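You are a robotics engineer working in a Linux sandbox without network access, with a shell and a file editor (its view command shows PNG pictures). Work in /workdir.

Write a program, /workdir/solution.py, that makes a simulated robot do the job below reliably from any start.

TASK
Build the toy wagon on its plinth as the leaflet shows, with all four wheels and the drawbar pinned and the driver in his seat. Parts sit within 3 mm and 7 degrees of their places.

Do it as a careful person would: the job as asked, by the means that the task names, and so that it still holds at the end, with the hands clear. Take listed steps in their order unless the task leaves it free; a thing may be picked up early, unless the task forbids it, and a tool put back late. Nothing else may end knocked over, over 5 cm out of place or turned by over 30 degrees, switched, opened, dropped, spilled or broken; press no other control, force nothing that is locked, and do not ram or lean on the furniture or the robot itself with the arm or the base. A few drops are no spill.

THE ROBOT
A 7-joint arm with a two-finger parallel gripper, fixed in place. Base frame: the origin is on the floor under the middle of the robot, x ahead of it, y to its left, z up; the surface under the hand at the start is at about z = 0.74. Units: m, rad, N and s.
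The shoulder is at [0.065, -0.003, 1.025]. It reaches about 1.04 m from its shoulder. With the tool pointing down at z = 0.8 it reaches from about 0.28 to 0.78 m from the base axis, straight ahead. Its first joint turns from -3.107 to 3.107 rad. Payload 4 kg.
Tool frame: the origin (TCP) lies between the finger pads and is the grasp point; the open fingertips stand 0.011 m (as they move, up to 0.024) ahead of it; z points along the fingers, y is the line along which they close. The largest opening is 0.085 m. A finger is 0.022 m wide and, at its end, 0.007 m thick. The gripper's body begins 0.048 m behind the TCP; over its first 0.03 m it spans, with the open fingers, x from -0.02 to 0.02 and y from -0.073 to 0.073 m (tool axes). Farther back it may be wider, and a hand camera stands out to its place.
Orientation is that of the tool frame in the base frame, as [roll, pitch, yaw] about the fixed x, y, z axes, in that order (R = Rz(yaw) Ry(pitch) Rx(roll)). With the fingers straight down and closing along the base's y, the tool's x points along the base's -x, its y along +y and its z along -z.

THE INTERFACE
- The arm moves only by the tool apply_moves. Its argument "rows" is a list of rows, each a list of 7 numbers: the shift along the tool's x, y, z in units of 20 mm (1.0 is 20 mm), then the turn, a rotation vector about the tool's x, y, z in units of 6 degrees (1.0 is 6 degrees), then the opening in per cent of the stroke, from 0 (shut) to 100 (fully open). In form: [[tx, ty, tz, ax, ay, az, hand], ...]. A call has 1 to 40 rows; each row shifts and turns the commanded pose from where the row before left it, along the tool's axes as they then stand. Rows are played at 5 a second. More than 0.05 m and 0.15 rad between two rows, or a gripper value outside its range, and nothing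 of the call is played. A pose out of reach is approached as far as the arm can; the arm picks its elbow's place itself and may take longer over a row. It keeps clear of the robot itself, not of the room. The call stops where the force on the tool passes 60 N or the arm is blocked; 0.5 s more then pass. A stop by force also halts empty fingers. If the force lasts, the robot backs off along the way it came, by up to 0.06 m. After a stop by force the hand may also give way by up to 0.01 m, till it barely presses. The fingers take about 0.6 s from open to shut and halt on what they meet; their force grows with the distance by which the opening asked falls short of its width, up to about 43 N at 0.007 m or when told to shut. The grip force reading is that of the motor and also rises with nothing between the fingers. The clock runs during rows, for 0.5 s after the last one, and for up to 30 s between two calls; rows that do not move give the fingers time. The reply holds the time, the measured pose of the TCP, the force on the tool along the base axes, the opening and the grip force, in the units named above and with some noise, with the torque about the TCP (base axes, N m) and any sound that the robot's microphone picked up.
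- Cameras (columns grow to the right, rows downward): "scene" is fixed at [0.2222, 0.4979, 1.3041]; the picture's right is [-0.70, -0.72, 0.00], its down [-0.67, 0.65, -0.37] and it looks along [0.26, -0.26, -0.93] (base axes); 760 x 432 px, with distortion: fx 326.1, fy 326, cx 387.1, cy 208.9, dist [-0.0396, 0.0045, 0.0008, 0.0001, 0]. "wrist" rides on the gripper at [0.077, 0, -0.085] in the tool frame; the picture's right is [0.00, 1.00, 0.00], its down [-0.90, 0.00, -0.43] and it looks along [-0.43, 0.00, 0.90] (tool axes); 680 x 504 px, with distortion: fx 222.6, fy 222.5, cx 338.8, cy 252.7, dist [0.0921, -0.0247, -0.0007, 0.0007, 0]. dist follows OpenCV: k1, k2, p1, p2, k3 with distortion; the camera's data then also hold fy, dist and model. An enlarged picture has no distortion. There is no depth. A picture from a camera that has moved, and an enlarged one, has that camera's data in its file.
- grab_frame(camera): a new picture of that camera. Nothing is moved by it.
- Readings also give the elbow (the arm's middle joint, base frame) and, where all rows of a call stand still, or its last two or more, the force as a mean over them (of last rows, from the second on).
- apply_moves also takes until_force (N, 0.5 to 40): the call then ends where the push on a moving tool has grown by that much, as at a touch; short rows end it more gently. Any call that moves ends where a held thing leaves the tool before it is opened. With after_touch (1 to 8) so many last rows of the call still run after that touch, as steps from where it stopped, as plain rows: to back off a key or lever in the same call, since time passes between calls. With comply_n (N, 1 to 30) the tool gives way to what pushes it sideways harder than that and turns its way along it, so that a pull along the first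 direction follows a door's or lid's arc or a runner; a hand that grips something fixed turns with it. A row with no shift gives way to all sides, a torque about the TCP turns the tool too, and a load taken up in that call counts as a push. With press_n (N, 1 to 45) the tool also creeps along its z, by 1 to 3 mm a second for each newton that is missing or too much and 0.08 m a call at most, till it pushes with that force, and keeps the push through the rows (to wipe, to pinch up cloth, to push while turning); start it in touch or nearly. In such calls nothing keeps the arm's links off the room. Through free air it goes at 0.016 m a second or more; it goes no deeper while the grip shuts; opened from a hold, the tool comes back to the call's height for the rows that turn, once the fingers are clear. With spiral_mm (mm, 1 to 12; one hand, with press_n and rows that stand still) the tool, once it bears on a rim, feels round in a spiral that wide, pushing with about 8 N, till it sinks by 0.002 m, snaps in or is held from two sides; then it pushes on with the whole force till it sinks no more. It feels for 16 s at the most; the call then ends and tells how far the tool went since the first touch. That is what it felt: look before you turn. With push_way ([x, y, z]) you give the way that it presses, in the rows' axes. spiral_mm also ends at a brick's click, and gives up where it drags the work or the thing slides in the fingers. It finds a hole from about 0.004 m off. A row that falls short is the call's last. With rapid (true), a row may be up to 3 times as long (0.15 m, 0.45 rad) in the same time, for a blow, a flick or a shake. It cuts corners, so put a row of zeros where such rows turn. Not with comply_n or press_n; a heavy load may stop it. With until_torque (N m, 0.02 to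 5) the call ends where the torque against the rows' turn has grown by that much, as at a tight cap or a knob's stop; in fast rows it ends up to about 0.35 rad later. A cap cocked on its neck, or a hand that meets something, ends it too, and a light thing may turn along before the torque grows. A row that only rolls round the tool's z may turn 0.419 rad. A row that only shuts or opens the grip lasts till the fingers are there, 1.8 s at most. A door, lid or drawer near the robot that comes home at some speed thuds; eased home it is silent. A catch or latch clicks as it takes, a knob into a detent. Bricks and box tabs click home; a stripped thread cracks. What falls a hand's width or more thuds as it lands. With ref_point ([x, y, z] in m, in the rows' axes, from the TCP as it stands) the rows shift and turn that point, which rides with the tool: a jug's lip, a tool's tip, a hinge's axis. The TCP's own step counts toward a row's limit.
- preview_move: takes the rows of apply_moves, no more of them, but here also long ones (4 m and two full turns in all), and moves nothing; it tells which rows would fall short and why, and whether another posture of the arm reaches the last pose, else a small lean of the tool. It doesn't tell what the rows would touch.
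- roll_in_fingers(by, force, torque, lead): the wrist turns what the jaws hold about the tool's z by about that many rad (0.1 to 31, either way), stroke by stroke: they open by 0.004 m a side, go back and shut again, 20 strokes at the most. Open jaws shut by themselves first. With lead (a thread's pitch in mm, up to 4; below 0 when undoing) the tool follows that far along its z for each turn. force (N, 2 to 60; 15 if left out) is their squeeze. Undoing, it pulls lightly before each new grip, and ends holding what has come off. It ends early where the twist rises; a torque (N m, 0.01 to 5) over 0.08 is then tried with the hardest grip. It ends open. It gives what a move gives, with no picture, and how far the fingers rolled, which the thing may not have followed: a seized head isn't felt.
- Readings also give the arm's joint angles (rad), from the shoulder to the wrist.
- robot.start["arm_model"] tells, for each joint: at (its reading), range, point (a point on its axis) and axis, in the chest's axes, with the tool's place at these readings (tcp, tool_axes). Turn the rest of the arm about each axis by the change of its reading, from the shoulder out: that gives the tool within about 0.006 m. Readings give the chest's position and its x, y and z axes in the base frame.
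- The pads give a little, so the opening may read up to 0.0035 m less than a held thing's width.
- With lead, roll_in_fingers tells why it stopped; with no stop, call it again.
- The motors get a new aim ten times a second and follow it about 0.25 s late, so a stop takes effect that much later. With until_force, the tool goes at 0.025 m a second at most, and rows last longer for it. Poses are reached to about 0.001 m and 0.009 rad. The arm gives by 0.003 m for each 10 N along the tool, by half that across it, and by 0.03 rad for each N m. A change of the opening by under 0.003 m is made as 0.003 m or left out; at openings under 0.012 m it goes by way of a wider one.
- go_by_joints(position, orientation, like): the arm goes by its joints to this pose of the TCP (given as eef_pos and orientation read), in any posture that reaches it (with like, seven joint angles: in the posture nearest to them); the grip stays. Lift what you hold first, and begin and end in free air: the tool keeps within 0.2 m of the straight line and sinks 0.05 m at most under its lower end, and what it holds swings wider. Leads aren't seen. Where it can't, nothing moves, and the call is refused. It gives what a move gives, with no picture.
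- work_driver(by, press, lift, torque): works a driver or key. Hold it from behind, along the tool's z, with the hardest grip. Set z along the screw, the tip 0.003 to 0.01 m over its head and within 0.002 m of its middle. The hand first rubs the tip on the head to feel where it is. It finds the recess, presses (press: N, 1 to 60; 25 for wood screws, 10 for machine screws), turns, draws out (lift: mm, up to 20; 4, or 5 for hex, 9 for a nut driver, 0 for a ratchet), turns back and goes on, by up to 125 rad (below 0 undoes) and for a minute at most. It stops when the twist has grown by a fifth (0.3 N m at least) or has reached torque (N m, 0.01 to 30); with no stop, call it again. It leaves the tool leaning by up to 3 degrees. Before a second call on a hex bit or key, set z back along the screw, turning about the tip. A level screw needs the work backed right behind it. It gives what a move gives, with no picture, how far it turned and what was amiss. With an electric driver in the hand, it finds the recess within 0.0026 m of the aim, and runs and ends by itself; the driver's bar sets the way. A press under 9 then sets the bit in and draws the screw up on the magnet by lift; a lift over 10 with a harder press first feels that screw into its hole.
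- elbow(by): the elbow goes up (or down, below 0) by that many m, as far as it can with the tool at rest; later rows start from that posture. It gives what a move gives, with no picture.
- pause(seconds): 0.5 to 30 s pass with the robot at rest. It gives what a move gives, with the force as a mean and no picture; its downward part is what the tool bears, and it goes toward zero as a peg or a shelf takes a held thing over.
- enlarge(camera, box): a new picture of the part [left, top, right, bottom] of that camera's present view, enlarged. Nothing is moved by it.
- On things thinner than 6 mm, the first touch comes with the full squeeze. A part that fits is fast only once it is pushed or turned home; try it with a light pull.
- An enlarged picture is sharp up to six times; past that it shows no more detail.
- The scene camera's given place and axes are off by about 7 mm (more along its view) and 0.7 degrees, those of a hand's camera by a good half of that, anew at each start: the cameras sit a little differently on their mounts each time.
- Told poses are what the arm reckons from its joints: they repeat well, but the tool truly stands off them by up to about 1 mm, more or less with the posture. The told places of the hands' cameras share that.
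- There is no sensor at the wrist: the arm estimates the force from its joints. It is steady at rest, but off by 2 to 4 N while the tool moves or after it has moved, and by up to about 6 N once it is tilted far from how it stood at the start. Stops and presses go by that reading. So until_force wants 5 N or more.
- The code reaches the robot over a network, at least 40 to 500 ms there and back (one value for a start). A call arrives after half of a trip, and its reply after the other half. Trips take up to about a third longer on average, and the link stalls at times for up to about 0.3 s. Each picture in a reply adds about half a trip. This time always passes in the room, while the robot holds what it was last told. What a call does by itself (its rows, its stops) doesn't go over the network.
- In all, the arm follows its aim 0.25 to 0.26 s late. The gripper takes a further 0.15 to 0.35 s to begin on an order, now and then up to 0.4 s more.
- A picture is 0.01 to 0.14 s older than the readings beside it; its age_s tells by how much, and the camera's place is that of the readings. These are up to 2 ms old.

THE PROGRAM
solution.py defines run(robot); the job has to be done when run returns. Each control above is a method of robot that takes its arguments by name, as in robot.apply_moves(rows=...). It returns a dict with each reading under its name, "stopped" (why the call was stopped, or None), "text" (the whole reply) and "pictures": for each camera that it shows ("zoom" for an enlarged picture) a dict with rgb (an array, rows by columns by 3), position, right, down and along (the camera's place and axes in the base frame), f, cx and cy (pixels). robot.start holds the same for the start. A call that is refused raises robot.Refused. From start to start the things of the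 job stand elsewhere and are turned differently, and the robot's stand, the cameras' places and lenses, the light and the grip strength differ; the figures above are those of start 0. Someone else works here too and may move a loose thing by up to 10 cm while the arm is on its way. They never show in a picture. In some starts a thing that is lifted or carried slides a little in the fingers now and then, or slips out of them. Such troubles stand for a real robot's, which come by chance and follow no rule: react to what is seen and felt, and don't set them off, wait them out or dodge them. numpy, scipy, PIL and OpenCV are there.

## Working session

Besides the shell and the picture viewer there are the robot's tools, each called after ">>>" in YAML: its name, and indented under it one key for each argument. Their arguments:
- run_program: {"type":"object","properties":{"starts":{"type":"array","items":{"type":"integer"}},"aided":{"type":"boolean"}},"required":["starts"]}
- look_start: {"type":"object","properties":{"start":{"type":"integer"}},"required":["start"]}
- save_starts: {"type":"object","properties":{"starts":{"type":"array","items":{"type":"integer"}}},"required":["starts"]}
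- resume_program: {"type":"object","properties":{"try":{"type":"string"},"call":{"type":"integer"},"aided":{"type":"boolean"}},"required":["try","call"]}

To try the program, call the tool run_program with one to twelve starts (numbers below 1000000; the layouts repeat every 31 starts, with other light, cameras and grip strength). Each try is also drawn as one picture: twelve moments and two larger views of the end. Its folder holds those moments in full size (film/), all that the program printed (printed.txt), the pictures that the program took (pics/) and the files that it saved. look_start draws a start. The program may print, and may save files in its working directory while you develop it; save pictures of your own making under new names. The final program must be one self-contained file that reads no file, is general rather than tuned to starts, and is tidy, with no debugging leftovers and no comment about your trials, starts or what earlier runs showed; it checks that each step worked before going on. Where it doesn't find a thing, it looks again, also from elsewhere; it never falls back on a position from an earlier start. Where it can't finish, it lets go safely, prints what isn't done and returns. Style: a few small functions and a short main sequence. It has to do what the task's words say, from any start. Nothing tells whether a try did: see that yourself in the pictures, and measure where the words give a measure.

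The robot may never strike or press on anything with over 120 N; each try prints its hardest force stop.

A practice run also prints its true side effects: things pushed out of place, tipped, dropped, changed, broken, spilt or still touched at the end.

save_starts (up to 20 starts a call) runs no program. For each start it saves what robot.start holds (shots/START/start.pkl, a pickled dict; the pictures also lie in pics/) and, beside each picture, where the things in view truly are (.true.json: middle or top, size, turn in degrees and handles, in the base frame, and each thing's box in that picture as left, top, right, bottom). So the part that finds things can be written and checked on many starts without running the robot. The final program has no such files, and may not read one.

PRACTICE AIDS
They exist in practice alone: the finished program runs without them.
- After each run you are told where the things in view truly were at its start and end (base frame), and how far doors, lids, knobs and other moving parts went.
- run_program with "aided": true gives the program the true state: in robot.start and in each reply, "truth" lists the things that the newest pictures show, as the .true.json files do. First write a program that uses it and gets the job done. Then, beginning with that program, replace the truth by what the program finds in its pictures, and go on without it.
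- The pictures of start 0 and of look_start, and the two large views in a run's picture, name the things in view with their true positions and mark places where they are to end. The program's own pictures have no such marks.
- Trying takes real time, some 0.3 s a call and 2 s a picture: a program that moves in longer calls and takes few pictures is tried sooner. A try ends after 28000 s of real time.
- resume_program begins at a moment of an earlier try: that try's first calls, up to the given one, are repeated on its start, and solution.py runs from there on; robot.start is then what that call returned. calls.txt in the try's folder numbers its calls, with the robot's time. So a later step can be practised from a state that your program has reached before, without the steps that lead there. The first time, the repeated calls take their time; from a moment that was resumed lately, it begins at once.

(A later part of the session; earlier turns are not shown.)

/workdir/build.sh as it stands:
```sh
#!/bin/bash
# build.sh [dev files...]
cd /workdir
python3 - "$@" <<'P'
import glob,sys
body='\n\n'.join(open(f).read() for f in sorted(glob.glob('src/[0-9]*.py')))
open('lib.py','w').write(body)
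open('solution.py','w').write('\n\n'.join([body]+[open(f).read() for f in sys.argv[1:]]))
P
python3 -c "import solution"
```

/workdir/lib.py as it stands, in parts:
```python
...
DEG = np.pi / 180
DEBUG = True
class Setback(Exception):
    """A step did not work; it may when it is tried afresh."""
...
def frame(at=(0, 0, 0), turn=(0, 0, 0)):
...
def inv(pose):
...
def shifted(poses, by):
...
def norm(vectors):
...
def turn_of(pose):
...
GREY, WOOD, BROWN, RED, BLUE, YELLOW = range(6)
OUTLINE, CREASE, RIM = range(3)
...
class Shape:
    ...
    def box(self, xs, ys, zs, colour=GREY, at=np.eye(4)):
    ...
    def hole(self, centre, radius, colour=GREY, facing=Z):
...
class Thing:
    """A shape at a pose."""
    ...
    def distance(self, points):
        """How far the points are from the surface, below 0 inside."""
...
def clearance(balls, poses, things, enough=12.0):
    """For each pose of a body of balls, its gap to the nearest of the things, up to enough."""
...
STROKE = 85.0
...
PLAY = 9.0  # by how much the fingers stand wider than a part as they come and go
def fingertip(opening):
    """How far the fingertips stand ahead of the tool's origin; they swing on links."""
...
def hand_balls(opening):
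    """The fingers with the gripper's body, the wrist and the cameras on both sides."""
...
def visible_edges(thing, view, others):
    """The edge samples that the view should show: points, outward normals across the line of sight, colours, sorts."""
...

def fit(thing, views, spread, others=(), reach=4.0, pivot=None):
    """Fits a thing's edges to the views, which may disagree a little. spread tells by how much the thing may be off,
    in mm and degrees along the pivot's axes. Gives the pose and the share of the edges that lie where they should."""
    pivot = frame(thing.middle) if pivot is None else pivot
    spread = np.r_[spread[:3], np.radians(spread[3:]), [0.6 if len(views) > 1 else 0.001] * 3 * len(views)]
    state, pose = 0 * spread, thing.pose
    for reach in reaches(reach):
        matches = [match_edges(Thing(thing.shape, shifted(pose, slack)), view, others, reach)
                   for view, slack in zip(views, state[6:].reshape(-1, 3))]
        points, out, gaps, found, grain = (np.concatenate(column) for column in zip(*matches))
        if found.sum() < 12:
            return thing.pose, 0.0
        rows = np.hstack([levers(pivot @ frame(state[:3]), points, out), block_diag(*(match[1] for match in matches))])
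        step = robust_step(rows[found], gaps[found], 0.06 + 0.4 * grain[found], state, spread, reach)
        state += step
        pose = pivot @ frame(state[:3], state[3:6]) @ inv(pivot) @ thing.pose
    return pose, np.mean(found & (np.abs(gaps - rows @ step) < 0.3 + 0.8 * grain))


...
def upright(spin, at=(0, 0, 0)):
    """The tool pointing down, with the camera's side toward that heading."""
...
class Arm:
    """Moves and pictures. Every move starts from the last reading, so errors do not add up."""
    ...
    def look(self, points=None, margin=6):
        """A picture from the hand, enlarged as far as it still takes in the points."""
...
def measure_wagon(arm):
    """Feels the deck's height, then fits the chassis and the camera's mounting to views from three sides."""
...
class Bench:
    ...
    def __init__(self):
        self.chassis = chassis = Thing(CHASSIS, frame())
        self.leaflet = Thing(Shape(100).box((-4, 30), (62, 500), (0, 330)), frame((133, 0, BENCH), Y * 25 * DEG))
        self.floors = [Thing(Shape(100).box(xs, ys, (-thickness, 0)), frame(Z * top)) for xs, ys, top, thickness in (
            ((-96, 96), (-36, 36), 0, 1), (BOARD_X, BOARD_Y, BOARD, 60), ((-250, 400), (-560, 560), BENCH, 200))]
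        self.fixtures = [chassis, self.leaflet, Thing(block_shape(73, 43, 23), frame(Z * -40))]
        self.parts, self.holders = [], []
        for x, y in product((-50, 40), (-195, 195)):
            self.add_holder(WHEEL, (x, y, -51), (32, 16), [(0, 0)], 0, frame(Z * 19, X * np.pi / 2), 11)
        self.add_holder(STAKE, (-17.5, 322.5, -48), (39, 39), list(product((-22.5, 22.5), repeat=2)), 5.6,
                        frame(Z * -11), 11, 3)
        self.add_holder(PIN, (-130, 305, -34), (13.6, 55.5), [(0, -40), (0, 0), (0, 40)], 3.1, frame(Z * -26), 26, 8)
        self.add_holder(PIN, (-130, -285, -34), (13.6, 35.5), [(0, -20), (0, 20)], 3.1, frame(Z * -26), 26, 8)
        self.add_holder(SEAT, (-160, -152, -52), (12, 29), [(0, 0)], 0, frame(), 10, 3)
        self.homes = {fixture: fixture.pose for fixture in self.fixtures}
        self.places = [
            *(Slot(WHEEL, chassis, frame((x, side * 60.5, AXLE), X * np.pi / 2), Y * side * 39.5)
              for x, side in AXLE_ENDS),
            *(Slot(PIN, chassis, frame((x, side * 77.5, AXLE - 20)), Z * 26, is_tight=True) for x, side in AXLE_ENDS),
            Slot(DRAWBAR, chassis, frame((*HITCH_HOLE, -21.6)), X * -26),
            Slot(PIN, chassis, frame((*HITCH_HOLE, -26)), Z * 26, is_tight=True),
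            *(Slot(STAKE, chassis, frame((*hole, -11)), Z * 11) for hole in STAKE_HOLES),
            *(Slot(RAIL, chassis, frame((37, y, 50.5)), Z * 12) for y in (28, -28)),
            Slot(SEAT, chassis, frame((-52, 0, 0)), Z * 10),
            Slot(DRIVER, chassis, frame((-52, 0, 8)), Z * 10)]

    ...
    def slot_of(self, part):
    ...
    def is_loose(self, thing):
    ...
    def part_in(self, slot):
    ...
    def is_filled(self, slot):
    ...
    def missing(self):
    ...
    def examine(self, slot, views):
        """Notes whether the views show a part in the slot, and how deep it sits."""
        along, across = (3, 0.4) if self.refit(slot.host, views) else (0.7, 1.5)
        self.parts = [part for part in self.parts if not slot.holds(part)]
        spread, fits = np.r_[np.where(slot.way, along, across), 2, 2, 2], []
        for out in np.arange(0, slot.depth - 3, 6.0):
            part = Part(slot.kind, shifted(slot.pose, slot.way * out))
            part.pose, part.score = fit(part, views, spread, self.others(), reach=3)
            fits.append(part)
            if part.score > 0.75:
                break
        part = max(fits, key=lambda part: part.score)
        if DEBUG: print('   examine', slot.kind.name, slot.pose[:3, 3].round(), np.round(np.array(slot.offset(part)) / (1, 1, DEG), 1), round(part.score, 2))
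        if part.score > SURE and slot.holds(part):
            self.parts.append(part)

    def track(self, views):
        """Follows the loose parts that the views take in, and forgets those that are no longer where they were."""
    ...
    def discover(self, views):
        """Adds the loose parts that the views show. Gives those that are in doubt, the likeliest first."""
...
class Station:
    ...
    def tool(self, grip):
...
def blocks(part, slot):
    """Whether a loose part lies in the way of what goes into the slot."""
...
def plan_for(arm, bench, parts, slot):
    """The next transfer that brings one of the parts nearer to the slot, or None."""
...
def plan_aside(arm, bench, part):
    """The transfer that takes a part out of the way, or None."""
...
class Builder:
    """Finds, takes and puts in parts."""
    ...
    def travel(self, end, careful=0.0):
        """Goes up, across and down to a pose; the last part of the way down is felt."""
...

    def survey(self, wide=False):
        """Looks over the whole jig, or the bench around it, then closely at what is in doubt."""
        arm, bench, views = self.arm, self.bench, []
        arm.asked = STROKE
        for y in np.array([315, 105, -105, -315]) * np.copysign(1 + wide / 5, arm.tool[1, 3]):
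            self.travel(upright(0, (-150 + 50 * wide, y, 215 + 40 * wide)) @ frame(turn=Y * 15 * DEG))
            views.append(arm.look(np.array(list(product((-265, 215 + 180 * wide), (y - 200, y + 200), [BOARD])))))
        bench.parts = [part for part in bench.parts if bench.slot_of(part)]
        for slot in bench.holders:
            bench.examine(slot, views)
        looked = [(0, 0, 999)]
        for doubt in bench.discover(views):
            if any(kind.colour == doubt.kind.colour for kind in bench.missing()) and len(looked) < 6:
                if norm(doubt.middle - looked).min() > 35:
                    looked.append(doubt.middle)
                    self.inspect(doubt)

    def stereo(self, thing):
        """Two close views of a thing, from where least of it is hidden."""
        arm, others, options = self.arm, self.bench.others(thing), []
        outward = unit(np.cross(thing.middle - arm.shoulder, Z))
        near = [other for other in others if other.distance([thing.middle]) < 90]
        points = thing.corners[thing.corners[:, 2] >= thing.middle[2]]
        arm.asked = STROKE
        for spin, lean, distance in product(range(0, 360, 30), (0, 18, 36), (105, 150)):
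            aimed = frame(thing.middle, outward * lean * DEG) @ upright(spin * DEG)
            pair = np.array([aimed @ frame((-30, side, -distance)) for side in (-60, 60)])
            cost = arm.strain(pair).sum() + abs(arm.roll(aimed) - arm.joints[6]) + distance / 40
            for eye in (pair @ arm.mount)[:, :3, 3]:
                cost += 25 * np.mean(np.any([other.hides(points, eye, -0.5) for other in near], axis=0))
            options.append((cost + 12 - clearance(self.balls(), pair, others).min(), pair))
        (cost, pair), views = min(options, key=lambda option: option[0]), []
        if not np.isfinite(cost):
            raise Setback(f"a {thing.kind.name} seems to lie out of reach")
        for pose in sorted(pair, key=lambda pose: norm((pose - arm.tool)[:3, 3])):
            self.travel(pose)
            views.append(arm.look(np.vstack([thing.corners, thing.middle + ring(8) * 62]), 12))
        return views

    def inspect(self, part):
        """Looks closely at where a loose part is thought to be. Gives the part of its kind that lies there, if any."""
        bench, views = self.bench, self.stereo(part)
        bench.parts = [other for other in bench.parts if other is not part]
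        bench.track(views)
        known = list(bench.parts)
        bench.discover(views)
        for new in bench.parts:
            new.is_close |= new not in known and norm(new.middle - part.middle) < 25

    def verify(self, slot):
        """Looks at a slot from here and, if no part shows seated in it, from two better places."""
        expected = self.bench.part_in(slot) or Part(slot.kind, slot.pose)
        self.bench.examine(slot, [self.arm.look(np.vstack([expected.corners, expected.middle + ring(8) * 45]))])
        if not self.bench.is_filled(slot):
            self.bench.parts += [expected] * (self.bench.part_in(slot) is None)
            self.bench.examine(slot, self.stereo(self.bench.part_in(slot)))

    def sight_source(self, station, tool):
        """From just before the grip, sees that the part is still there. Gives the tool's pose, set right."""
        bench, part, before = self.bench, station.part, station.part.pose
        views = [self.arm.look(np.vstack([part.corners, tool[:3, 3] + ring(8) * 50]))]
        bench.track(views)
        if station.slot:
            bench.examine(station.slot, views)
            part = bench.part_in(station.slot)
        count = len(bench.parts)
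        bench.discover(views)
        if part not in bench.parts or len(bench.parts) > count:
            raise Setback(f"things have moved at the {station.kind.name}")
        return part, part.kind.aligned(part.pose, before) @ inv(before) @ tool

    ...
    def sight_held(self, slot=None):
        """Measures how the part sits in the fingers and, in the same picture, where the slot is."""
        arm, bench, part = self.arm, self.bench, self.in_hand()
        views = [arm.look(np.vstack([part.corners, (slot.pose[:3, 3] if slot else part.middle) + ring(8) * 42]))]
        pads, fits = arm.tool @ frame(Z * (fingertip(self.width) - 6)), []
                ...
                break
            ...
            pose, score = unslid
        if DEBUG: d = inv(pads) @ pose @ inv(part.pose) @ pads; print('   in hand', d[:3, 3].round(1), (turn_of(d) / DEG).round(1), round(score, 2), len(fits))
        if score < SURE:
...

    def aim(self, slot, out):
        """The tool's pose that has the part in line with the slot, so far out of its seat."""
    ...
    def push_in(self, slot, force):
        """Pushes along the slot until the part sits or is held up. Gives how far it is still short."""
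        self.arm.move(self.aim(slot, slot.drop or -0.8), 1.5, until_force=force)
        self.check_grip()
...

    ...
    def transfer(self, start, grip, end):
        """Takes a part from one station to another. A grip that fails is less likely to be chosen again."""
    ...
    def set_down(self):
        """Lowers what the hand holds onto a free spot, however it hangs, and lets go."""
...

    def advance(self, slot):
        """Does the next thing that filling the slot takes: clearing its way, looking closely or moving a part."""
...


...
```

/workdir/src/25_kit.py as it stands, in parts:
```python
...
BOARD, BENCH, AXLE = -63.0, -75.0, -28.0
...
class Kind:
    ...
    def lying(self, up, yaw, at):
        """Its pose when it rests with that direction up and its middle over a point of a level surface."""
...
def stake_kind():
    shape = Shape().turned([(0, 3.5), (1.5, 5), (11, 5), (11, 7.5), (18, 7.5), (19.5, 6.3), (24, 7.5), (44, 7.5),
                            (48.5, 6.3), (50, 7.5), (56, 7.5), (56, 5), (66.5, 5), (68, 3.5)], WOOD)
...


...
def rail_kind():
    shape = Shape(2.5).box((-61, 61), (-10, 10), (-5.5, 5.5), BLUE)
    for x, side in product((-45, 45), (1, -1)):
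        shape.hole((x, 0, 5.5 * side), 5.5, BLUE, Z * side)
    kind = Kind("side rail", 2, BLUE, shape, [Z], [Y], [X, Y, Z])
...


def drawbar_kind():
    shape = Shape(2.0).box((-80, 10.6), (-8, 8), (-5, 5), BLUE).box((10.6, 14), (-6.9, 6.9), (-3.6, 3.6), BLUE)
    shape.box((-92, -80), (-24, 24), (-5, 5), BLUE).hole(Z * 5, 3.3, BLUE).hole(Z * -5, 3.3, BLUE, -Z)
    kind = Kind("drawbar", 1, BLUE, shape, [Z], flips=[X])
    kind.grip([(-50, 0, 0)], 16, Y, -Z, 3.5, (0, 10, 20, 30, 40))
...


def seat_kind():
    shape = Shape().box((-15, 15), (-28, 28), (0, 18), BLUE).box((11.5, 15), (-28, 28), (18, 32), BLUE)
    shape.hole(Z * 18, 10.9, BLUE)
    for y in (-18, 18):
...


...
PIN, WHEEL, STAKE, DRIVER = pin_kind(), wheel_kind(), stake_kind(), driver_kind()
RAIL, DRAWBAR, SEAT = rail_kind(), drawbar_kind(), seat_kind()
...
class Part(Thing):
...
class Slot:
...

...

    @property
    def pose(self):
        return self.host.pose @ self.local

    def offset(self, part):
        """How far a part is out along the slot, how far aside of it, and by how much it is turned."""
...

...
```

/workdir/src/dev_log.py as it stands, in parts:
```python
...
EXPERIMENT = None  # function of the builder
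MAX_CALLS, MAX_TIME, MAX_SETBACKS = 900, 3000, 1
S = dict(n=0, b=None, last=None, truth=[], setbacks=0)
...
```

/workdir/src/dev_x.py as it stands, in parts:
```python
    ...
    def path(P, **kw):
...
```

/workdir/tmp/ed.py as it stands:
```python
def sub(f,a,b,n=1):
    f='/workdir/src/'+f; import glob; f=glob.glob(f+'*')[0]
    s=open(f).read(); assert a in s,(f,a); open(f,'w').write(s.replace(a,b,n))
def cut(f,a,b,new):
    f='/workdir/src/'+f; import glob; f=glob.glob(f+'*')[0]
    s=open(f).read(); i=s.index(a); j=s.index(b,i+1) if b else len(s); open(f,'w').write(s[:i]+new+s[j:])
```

View /workdir/tmp/a.png

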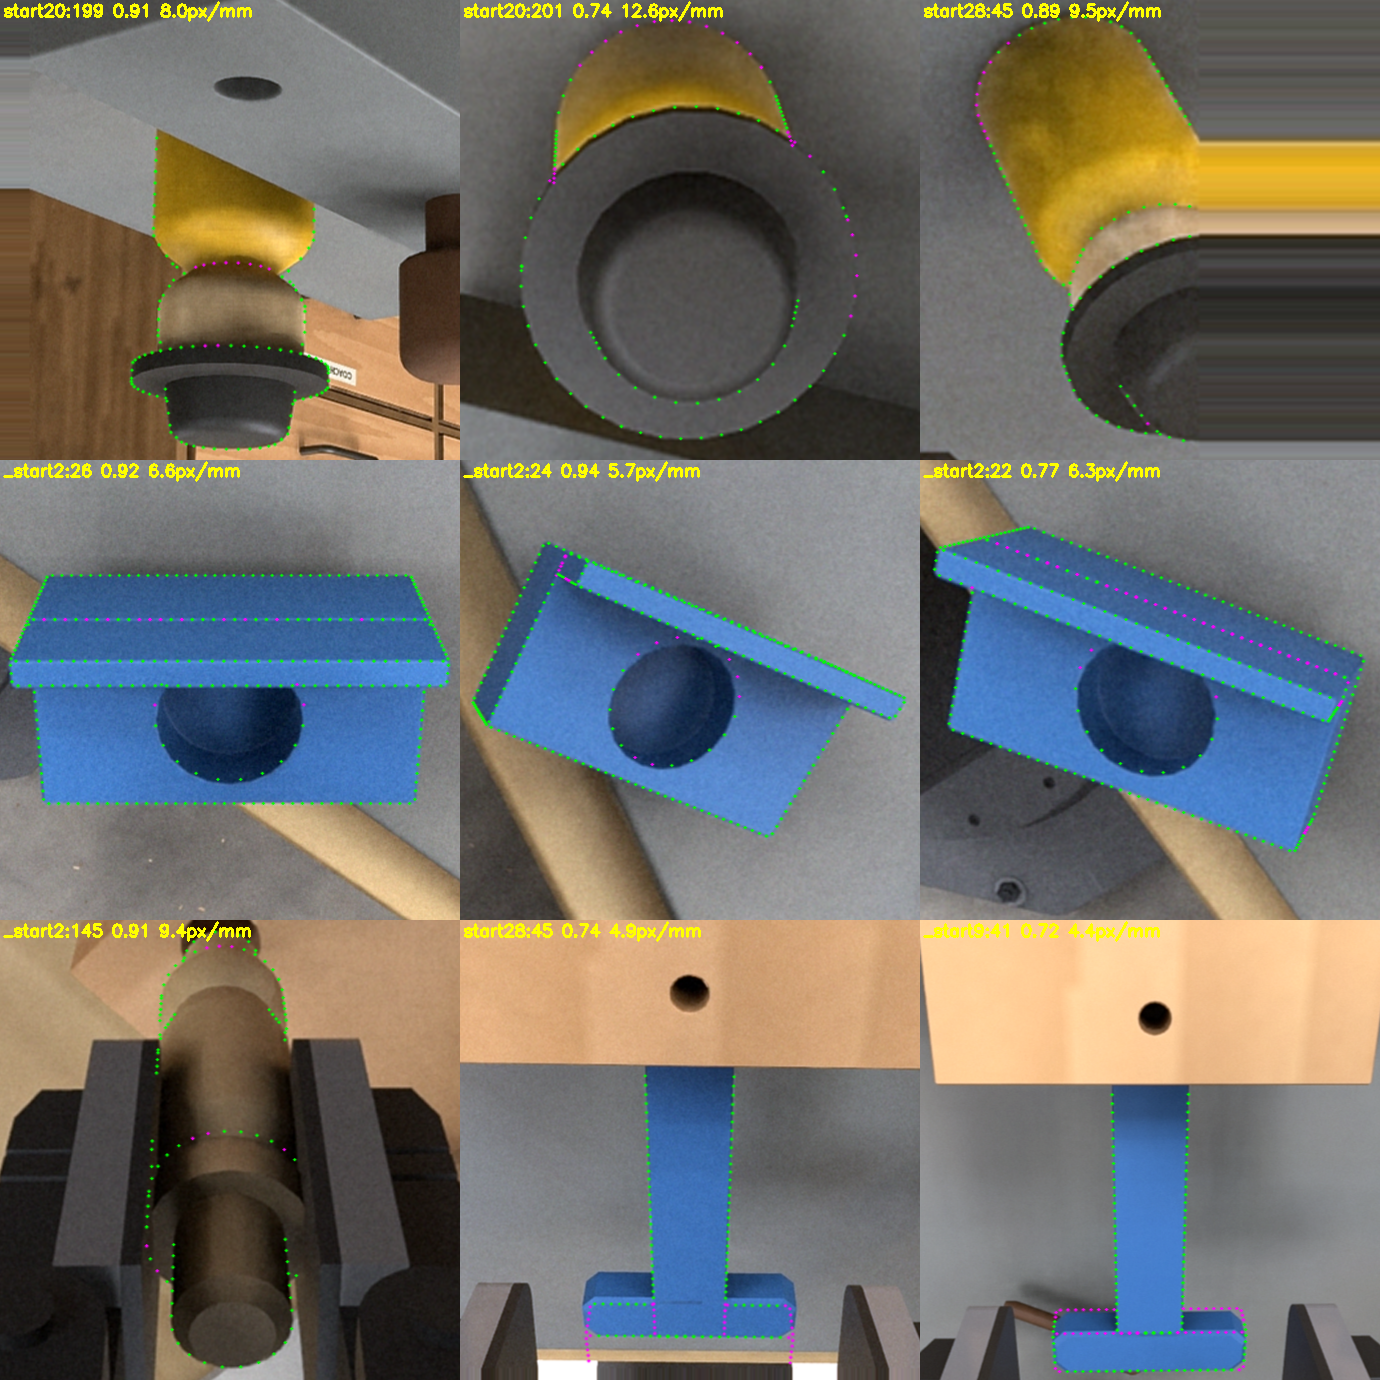

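```bash
cd /workdir && python3 - <<'E'
import sys; sys.path.insert(0,'tmp')
from ed import *
sub('20','''    @property
    def middle(self):
        return (self.corners''','''    def joined(self):
        """Drops the edges at which one box goes on as another."""
        past = 0.2 * (self.edges[:, 6:9] - self.edges[:, 9:12])
        gaps = [Thing(self, frame()).distance(self.edges[:, :3] + step) for step in (past, -past)]
        self.edges = self.edges[(np.minimum(*gaps) > 0) | (self.edges[:, 13] != CREASE)]
        return self

    @property
    def middle(self):
        return (self.corners''')
sub('25','(11, 5), (11, 7.5), (18, 7.5)','(12, 5), (12, 7.5), (18, 7.5)')
sub('25','(-10, 10), (-5.5, 5.5), BLUE)','(-10, 10), (-5.1, 5.1), BLUE)'); sub('25','(x, 0, 5.5 * side)','(x, 0, 5.1 * side)')
sub('25','''    shape.box((-92, -80), (-24, 24), (-5, 5), BLUE).hole(Z * 5, 3.3, BLUE).hole(Z * -5, 3.3, BLUE, -Z)
''','''    shape.box((-92, -80), (-21.5, 21.5), (-5, 5), BLUE).box((-90, -82), (-24, 24), (-3.3, 3.3), BLUE).joined()
    shape.hole(Z * 5, 3.3, BLUE).hole(Z * -5, 3.3, BLUE, -Z)
''')
sub('25','shape.hole(Z * 18, 10.9, BLUE)','shape.joined().hole(Z * 18, 10.9, BLUE)')
sub('50','frame(Z * -11), 11, 3)','frame(Z * -12), 12, 3)'); sub('50','frame((*hole, -11)), Z * 11)','frame((*hole, -12)), Z * 12)')
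sub('50','frame((37, y, 50.5))','frame((37, y, 49.1))')
sub('30','''def fit(thing, views, spread, others=(), reach=4.0, pivot=None):
    """Fits a thing's edges to the views, which may disagree a little. spread tells by how much the thing may be off,
    in mm and degrees along the pivot's axes. Gives the pose and the share of the edges that lie where they should."""''','''def edge_count(thing, views, others):
    return sum(len(visible_edges(thing, view, others)[0]) for view in views)


def fit(thing, views, spread, others=(), reach=4.0, pivot=None, least=0):
    """Fits a thing's edges to the views, which may disagree a little. spread tells by how much the thing may be off,
    in mm and degrees along the pivot's axes. Gives the pose and the share of the edge samples, counted as so many
    at least, that lie where they should."""''')
sub('30','return pose, np.mean(found & (np.abs(gaps - rows @ step) < 0.3 + 0.8 * grain))','return pose, np.sum(found & (np.abs(gaps - rows @ step) < 0.3 + 0.8 * grain)) / max(len(found), least)')
cut('50','''        for out in np.arange(0, slot.depth - 3, 6.0):''','''        if DEBUG: print('   examine\'''','''        least = 0.85 * edge_count(Part(slot.kind, slot.pose), views, self.others())
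        for out in np.arange(0, slot.depth - 1, 5.5):
            part = Part(slot.kind, shifted(slot.pose, slot.way * out))
            part.pose, part.score = fit(part, views, spread, self.others(), reach=3, least=least)
            fits.append(part)
            if part.score > 0.8:
                break
        part = max(fits, key=lambda part: part.score + 0.05 * (part is fits[0]))
''')
cut('50','    def is_filled','    def missing','''    def is_filled(self, slot):
        part = self.part_in(slot)
        return part is not None and np.all(np.array(slot.offset(part)) < (2.0, 2.2, 6 * DEG))

    def open_places(self):
        return [slot for slot in self.places if not self.is_filled(slot)]

''')
sub('50','''        level = min((floor.pose[2, 3] for floor in self.floors), key=lambda top: abs(top - foot))
        return shifted(pose, Z * (level - foot)) if nearest @ up > np.cos(5 * DEG) and abs(level - foot) < 2.5 else None
''','''        level = min((floor.pose[2, 3] for floor in self.floors), key=lambda top: abs(top - foot))
        return shifted(pose, Z * (level - foot)) if nearest @ up > np.cos(7 * DEG) and -5 < foot - level < 3 else None
''')
cut('70','''        pads, fits = arm.tool @''','''        if DEBUG: d = inv(pads) @ pose @ inv(part.pose) @ pads; print('   in hand\'''','''        pads, others, fits = arm.tool @ frame(Z * (fingertip(self.width) - 6)), bench.others(), []
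        least = 0.9 * edge_count(part, views, others)
        for turn, along, aside in product((0, 12, -12, 26, -26), (0, 6, -6), (0, 6, -6)):
            guess = Thing(part.shape, pads @ frame((aside, 0, along), Y * turn * DEG) @ inv(pads) @ part.pose)
            fits.append(fit(guess, views, (1.5, 0.5, 1.5, 1.5, 6, 1.5), others, 4, pads, least))
            if fits[-1][1] > (0.65 if len(fits) == 1 else 0.8):
                break
        pose, score = max(fits, key=lambda entry: entry[1])
        unslid = fit(part, views, (0.15, 0.5, 0.15, 1.5, 0.6, 1.5), others, 2, pads)
        if DEBUG: d = inv(pads) @ pose @ inv(part.pose) @ pads; print('   (loose', d[:3, 3].round(1), (turn_of(d) / DEG).round(1), round(score, 2), round(unslid[1], 2))
        if unslid[1] > 0.87 * score:
            pose, score = unslid
''')
cut('70','    def survey','    def stereo','''    def survey(self, wide=False):
        """Looks over the whole jig, or the bench around it, then closely at what is in doubt."""
        arm, bench, views = self.arm, self.bench, []
        arm.asked = STROKE
        for y in np.array([315, 105, -105, -315]) * np.copysign(1 + wide / 8, arm.tool[1, 3]):
            self.travel(upright(0, (-150 + 30 * wide, y, 215 + 30 * wide)) @ frame(turn=Y * (15 + 8 * wide) * DEG))
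            corners = product((-265, 215 + 180 * wide), (y - 200, y + 200), [BOARD])
            views.append(arm.look(np.array(list(corners))))
        for slot in bench.holders:
            bench.examine(slot, views)
        bench.track(views)
        for part in bench.parts:
            part.is_close = False
        self.clear_up(bench.discover(views))

    def clear_up(self, doubts):
        looked = [(0, 0, 999)]
        for doubt in doubts:
            if any(kind.colour == doubt.kind.colour for kind in self.bench.missing()) and len(looked) < 6:
                if norm(doubt.middle - looked).min() > 35:
                    looked.append(doubt.middle)
                    self.inspect(doubt)

    def search(self, kind):
        """Looks for a lost part around the jig, then where the wagon and the holders may hide it."""
        self.survey(wide=True)
        for x, y in ((-90, 0), (0, 60), (0, -60), (100, 40), (100, -40), (40, 320), (-100, 305), (-100, -285)):
            if kind in self.bench.missing():
                self.inspect(Part(PIN, PIN.lying(X, 0, np.array([x, y, BOARD]))))

    def check_wagon(self):
        """Looks from both sides at all that has been put in, and more closely at what does not seem to sit."""
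        arm, bench, views = self.arm, self.bench, []
        slots = [slot for slot in bench.places if bench.part_in(slot) or slot is bench.open_places()[0]]
        arm.asked = STROKE
        for side in np.array([1, -1]) * np.copysign(1, arm.tool[1, 0]):
            self.travel(frame((-30, side * 100, 60), Y * -10 * DEG) @ upright(side * np.pi / 2))
            views.append(arm.look(np.array(list(product((-185, 110), (-50 * side, 110 * side), (BOARD, 20))))))
        for slot in slots:
            expected = bench.part_in(slot)
            bench.examine(slot, views)
            if expected and not bench.is_filled(slot):
                bench.examine(slot, self.stereo(expected, bench.part_in(slot)))
        bench.track(views)
        self.clear_up(bench.discover(views))

''')
sub('70','''    def stereo(self, thing):
        """Two close views of a thing, from where least of it is hidden."""
        arm, others, options = self.arm, self.bench.others(thing), []''','''    def stereo(self, thing, double=None):
        """Two close views of a thing, from where least of it is hidden; none if it is out of reach."""
        arm, others, options = self.arm, self.bench.others(thing, double), []''')
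sub('70','''        if not np.isfinite(cost):
            raise Setback(f"a {thing.kind.name} seems to lie out of reach")
        for pose in sorted(pair, key=lambda pose: norm((pose - arm.tool)[:3, 3])):''','''        for pose in sorted(pair if np.isfinite(cost) else [], key=lambda pose: norm((pose - arm.tool)[:3, 3])):''')
sub('70','''"""Looks closely at where a loose part is thought to be. Gives the part of its kind that lies there, if any."""''','''"""Looks closely at where a loose part is thought to be, and notes what truly lies there."""''')
cut('70','''        if not self.bench.is_filled(slot):
            self.bench.parts +=''','    def sight_source','''        if not self.bench.is_filled(slot):
            self.bench.examine(slot, self.stereo(expected, self.bench.part_in(slot)))

''')
sub('70','self.aim(slot, slot.drop or -0.8)','self.aim(slot, slot.drop or (0 if slot.kind is DRAWBAR else -0.8))')
cut('70','    def advance',None,'''    def choose(self, slot):
        """The parts that have to move next for the slot to be filled, and a plan for one of them, or None."""
        arm, bench = self.arm, self.bench
        spares = [part for part in bench.parts if part.kind is slot.kind and bench.slot_of(part) not in bench.places]
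        in_the_way = [part for part in bench.parts if bench.is_loose(part) and blocks(part, slot)]
        spares = list(filter(slot.holds, bench.parts)) or [part for part in in_the_way if part in spares] or spares
        in_the_way = [part for part in in_the_way if part not in spares]
        plan = plan_for(arm, bench, spares, slot) if spares and not in_the_way else None
        if plan and plan[2].slot:
            start, grip, end = plan
            hand = hand_balls(start.kind.widths[grip] + PLAY), [end.tool(grip), shifted(end.tool(grip), end.out)]
            in_the_way = [part for part in filter(bench.is_loose, bench.others(start.part))
                          if clearance(*hand, [part], 3).min() < 3]
        return (in_the_way[:1], plan_aside(arm, bench, in_the_way[0])) if in_the_way else (spares, plan)

    def fill(self, slot):
        """Does what filling a place takes: searching, looking closely, clearing the way and moving parts."""
        bench = self.bench
        for _ in range(20):
            if bench.is_filled(slot):
                return
            if DEBUG: print('STEP', bench.places.index(slot), slot.kind.name)
            parts, plan = self.choose(slot)
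            vague = [part for part in ([plan[0].part] if plan else parts) if bench.is_loose(part) and not part.is_close]
            if not parts:
                self.search(slot.kind)
                if not self.choose(slot)[0]:
                    raise Setback(f"no spare {slot.kind.name} is to be seen")
            elif vague:
                self.inspect(vague[0])
            elif plan:
                self.transfer(*plan)
            else:
                raise Setback(f"no way is found to take the {parts[0].kind.name}")
        raise Setback(f"no headway is made with the {slot.kind.name}")

    def withdraw(self):
        """Leaves the hand empty and well clear of everything."""
        if self.held is not None:
            self.set_down()
        self.travel(upright(0, (-150, 0, 215)) @ frame(turn=Y * 15 * DEG))


def build(builder):
    """Fills the places in their order. After a setback it empties the hand and looks over everything again."""
    bench, fewest, setbacks = builder.bench, len(builder.bench.places), 0
    while setbacks < 8:
        try:
            if builder.held is not None:
                builder.set_down()
            builder.survey()
            if setbacks:
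                builder.check_wagon()
            for slot in bench.places:
                builder.fill(slot)
            builder.check_wagon()
            if not bench.open_places():
                return
            raise Setback("not every part sits in its place")
        except Setback as setback:
            print("Setback:", setback)
            setbacks = 1 if len(bench.open_places()) < fewest else setbacks + 1
            fewest = min(fewest, len(bench.open_places()))


def run(robot):
    builder = Builder(Arm(robot))
    try:
        measure_wagon(builder.arm)
        build(builder)
        builder.withdraw()
    except Setback as setback:
        print("Stopped:", setback)
    left = [slot.kind.name for slot in builder.bench.open_places()]
    print("Not done: " + ", ".join(left) if left else "The wagon is built.")
''')
sub('dev_log','= 900, 3000, 1','= 1100, 5400, 7')
E
./build.sh src/dev_log.py; cat tmp/t5.py | head -30; for s in 1 23; do python3 tmp/t5.py $s | grep -v -E "host|examine|blob" | tail -14; done
```

```text
import sys; sys.path.insert(0,'tmp')
from dbg import *
lib.DEBUG=len(sys.argv)>1
ims=[]
for s in map(int,sys.argv[1:]) if len(sys.argv)>1 else (0,1,3,4,11,14,16,23):
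    d,V,T=survey(s); t=time.time()
    b=Bench(); [b.refit(h,V) for h in {sl.host for sl in b.holders}]; [b.examine(sl,V) for sl in b.holders]; b.discover(V)
    print(s,round(time.time()-t,1),len(b.parts),'missing',[k.name for k in b.missing()])
    for p in b.parts:
        c=[(norm(q-p.middle),q,t['tilt']) for n,q,t in T if p.kind.name.split()[-1] in n]
        e=min(c,key=lambda a:a[0]) if c else (99,0,0)
        if e[0]>3: print('    ',p.kind.name,p.middle,p.pose[2,:3],e if e[0]<30 else '?')
    ims+=[overlay(v,b.parts,b.others()) for v in V]
mont(ims[:16],4,'tmp/a.png',0.72)
1 25.9 18 missing []
23 12.8 18 missing []
     seat [-203.64  -81.09  -41.97] [0. 0. 1.] ?
     driver [ -78.76 -299.3   -36.52] [ 0. -0.  1.] ?
```

```bash
cd /workdir && wc -l src/*.py solution.py && cat build.sh && cat src/dev_log.py && cat tmp/lg.sh
```

```text
   101 src/10_geometry.py
   169 src/20_shapes.py
   178 src/25_kit.py
   218 src/30_vision.py
   130 src/40_arm.py
    50 src/45_wagon.py
   219 src/50_bench.py
   136 src/60_plan.py
   403 src/70_work.py
     6 src/dev_late.py
    67 src/dev_log.py
    15 src/dev_push.py
    19 src/dev_survey.py
    29 src/dev_x.py
  1689 solution.py
  3429 total
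#!/bin/bash
# build.sh [dev files...]
cd /workdir
python3 - "$@" <<'P'
import glob,sys
body='\n\n'.join(open(f).read() for f in sorted(glob.glob('src/[0-9]*.py')))
open('lib.py','w').write(body)
open('solution.py','w').write('\n\n'.join([body]+[open(f).read() for f in sys.argv[1:]]))
P
python3 -c "import solution"
import pickle, time, builtins, traceback
_run = run
RESUME = None      # (run folder, call)
EXPERIMENT = None  # function of the builder
MAX_CALLS, MAX_TIME, MAX_SETBACKS = 1100, 5400, 7
S = dict(n=0, b=None, last=None, truth=[], setbacks=0)
class Watchdog(BaseException): pass
def truth_of(word, near=None):
    o = inv(S['b'].arm.origin)
    T = [(t['name'][:12], moved(o, 1000 * np.array(t['centre'])).round(1), t.get('tilt')) for t in S['truth'] if word in t['name']]
    return T if near is None else min(T, key=lambda t: norm(t[1] - near), default=None)
def restore(robot, folder, call):
    d = pickle.load(open(f'/workdir/runs/{folder}/states.pkl', 'rb'))
    st = [s for s in d['states'] if s['n'] <= call][-1]
    later = [s for s in d['states'] if s['n'] == call + 1]
    st = later[0] if later else st
    class Old: start = d['start']
    S['start'] = d['start']
    arm = Arm(Old); arm.robot = robot; arm.rebase(st['origin']); arm.mount_error = st['err']; arm.white = st['white']
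    B = Builder(arm); b = B.bench
    b.parts = [Part(KINDS[k], p) for k, p in st['parts']]
    for f, p in zip(b.fixtures, st['fix']): f.pose = p
    if st['held']:
        k, B.grasp, B.width = st['held']; B.held = Part(KINDS[k], arm.tool @ B.grasp)
    arm.note(robot.pause(seconds=0.5)); arm.asked = 0 if st['held'] else arm.opening
    return B
def run(robot):
    log = open('log.txt', 'w'); states = []; t0 = time.time(); brief = []
    S['n'] = first = RESUME[1] if RESUME else 0; S['start'] = dict(robot.start)
    def pr(*a):
        line = ' '.join(str(x) for x in a)
        log.write(f"{S['n']:4d} {line}\n"); log.flush()
        if not line.startswith((' ', 'STEP')): brief.append(f"{S['n']}:{line}")
        S['setbacks'] += line.startswith('Setback')
        if S['setbacks'] > MAX_SETBACKS: S['setbacks'] = -99; raise Watchdog('setbacks')
    globals()['print'] = pr
    np.set_printoptions(suppress=True, precision=2, linewidth=200)
    class Spy:
        def __getattr__(self, k):
            f = getattr(robot, k)
            if k in ('start', 'Refused'): return f
            def call(**kw):
                if S['n'] - first > MAX_CALLS or time.time() - t0 > MAX_TIME: raise Watchdog('calls or time')
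                r = f(**kw); S['n'] += 1; S['last'] = r
                if r.get('truth'): S['truth'] = r['truth']
                if r.get('stopped'): pr('      stopped:', str(r['stopped'])[11:60])
                if S['b']:
                    b = S['b']; a = b.arm
                    states.append(dict(n=S['n'], call=k, origin=a.origin, mount=a.mount, err=a.mount_error, white=a.white, opening=a.opening, joints=a.joints,
                        parts=[(KINDS.index(p.kind), p.pose) for p in b.bench.parts], fix=[f.pose for f in b.bench.fixtures],
                        held=b.held and (KINDS.index(b.held.kind), b.grasp, b.width), truth=r.get('truth'),
                        pos=np.array(r['pictures']['zoom']['position']) if k == 'enlarge' else None))
                return r
            return call
    init = Builder.__init__
    def spy_init(self, *a):
        init(self, *a); S['b'] = self
    Builder.__init__ = spy_init
    try:
        if RESUME: (EXPERIMENT or build)(restore(Spy(), *RESUME))
        else: _run(Spy())
    except Watchdog as w:
        pr('WATCHDOG', w)
    except Exception:
        pr('CRASH', traceback.format_exc()[-700:])
    pickle.dump(dict(states=states, start=S['start']), open('states.pkl', 'wb'))
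    builtins.print(' | '.join(brief)[-1500:], f"| {S['n'] - first} calls {time.time()-t0:.0f}s cpu {time.process_time():.0f}s")
#!/bin/bash
# lg.sh run from to : log lines without survey noise
awk -v a=${2:-0} -v b=${3:-9999} '$1>=a && $1<=b' /workdir/runs/$1/log.txt | awk '{c[$1]++; L[NR]=$0; N[NR]=$1} END{for(i=1;i<=NR;i++) if(c[N[i]]<20 || L[i] !~ /host|examine|blob/) print L[i]}' | grep -v -E "${4:-zzzz}" | sed -E 's/ +/ /g; s/\.0\b//g; s/\[ /[/g; s/the force on the tool.*/force/' | cut -c1-170
```

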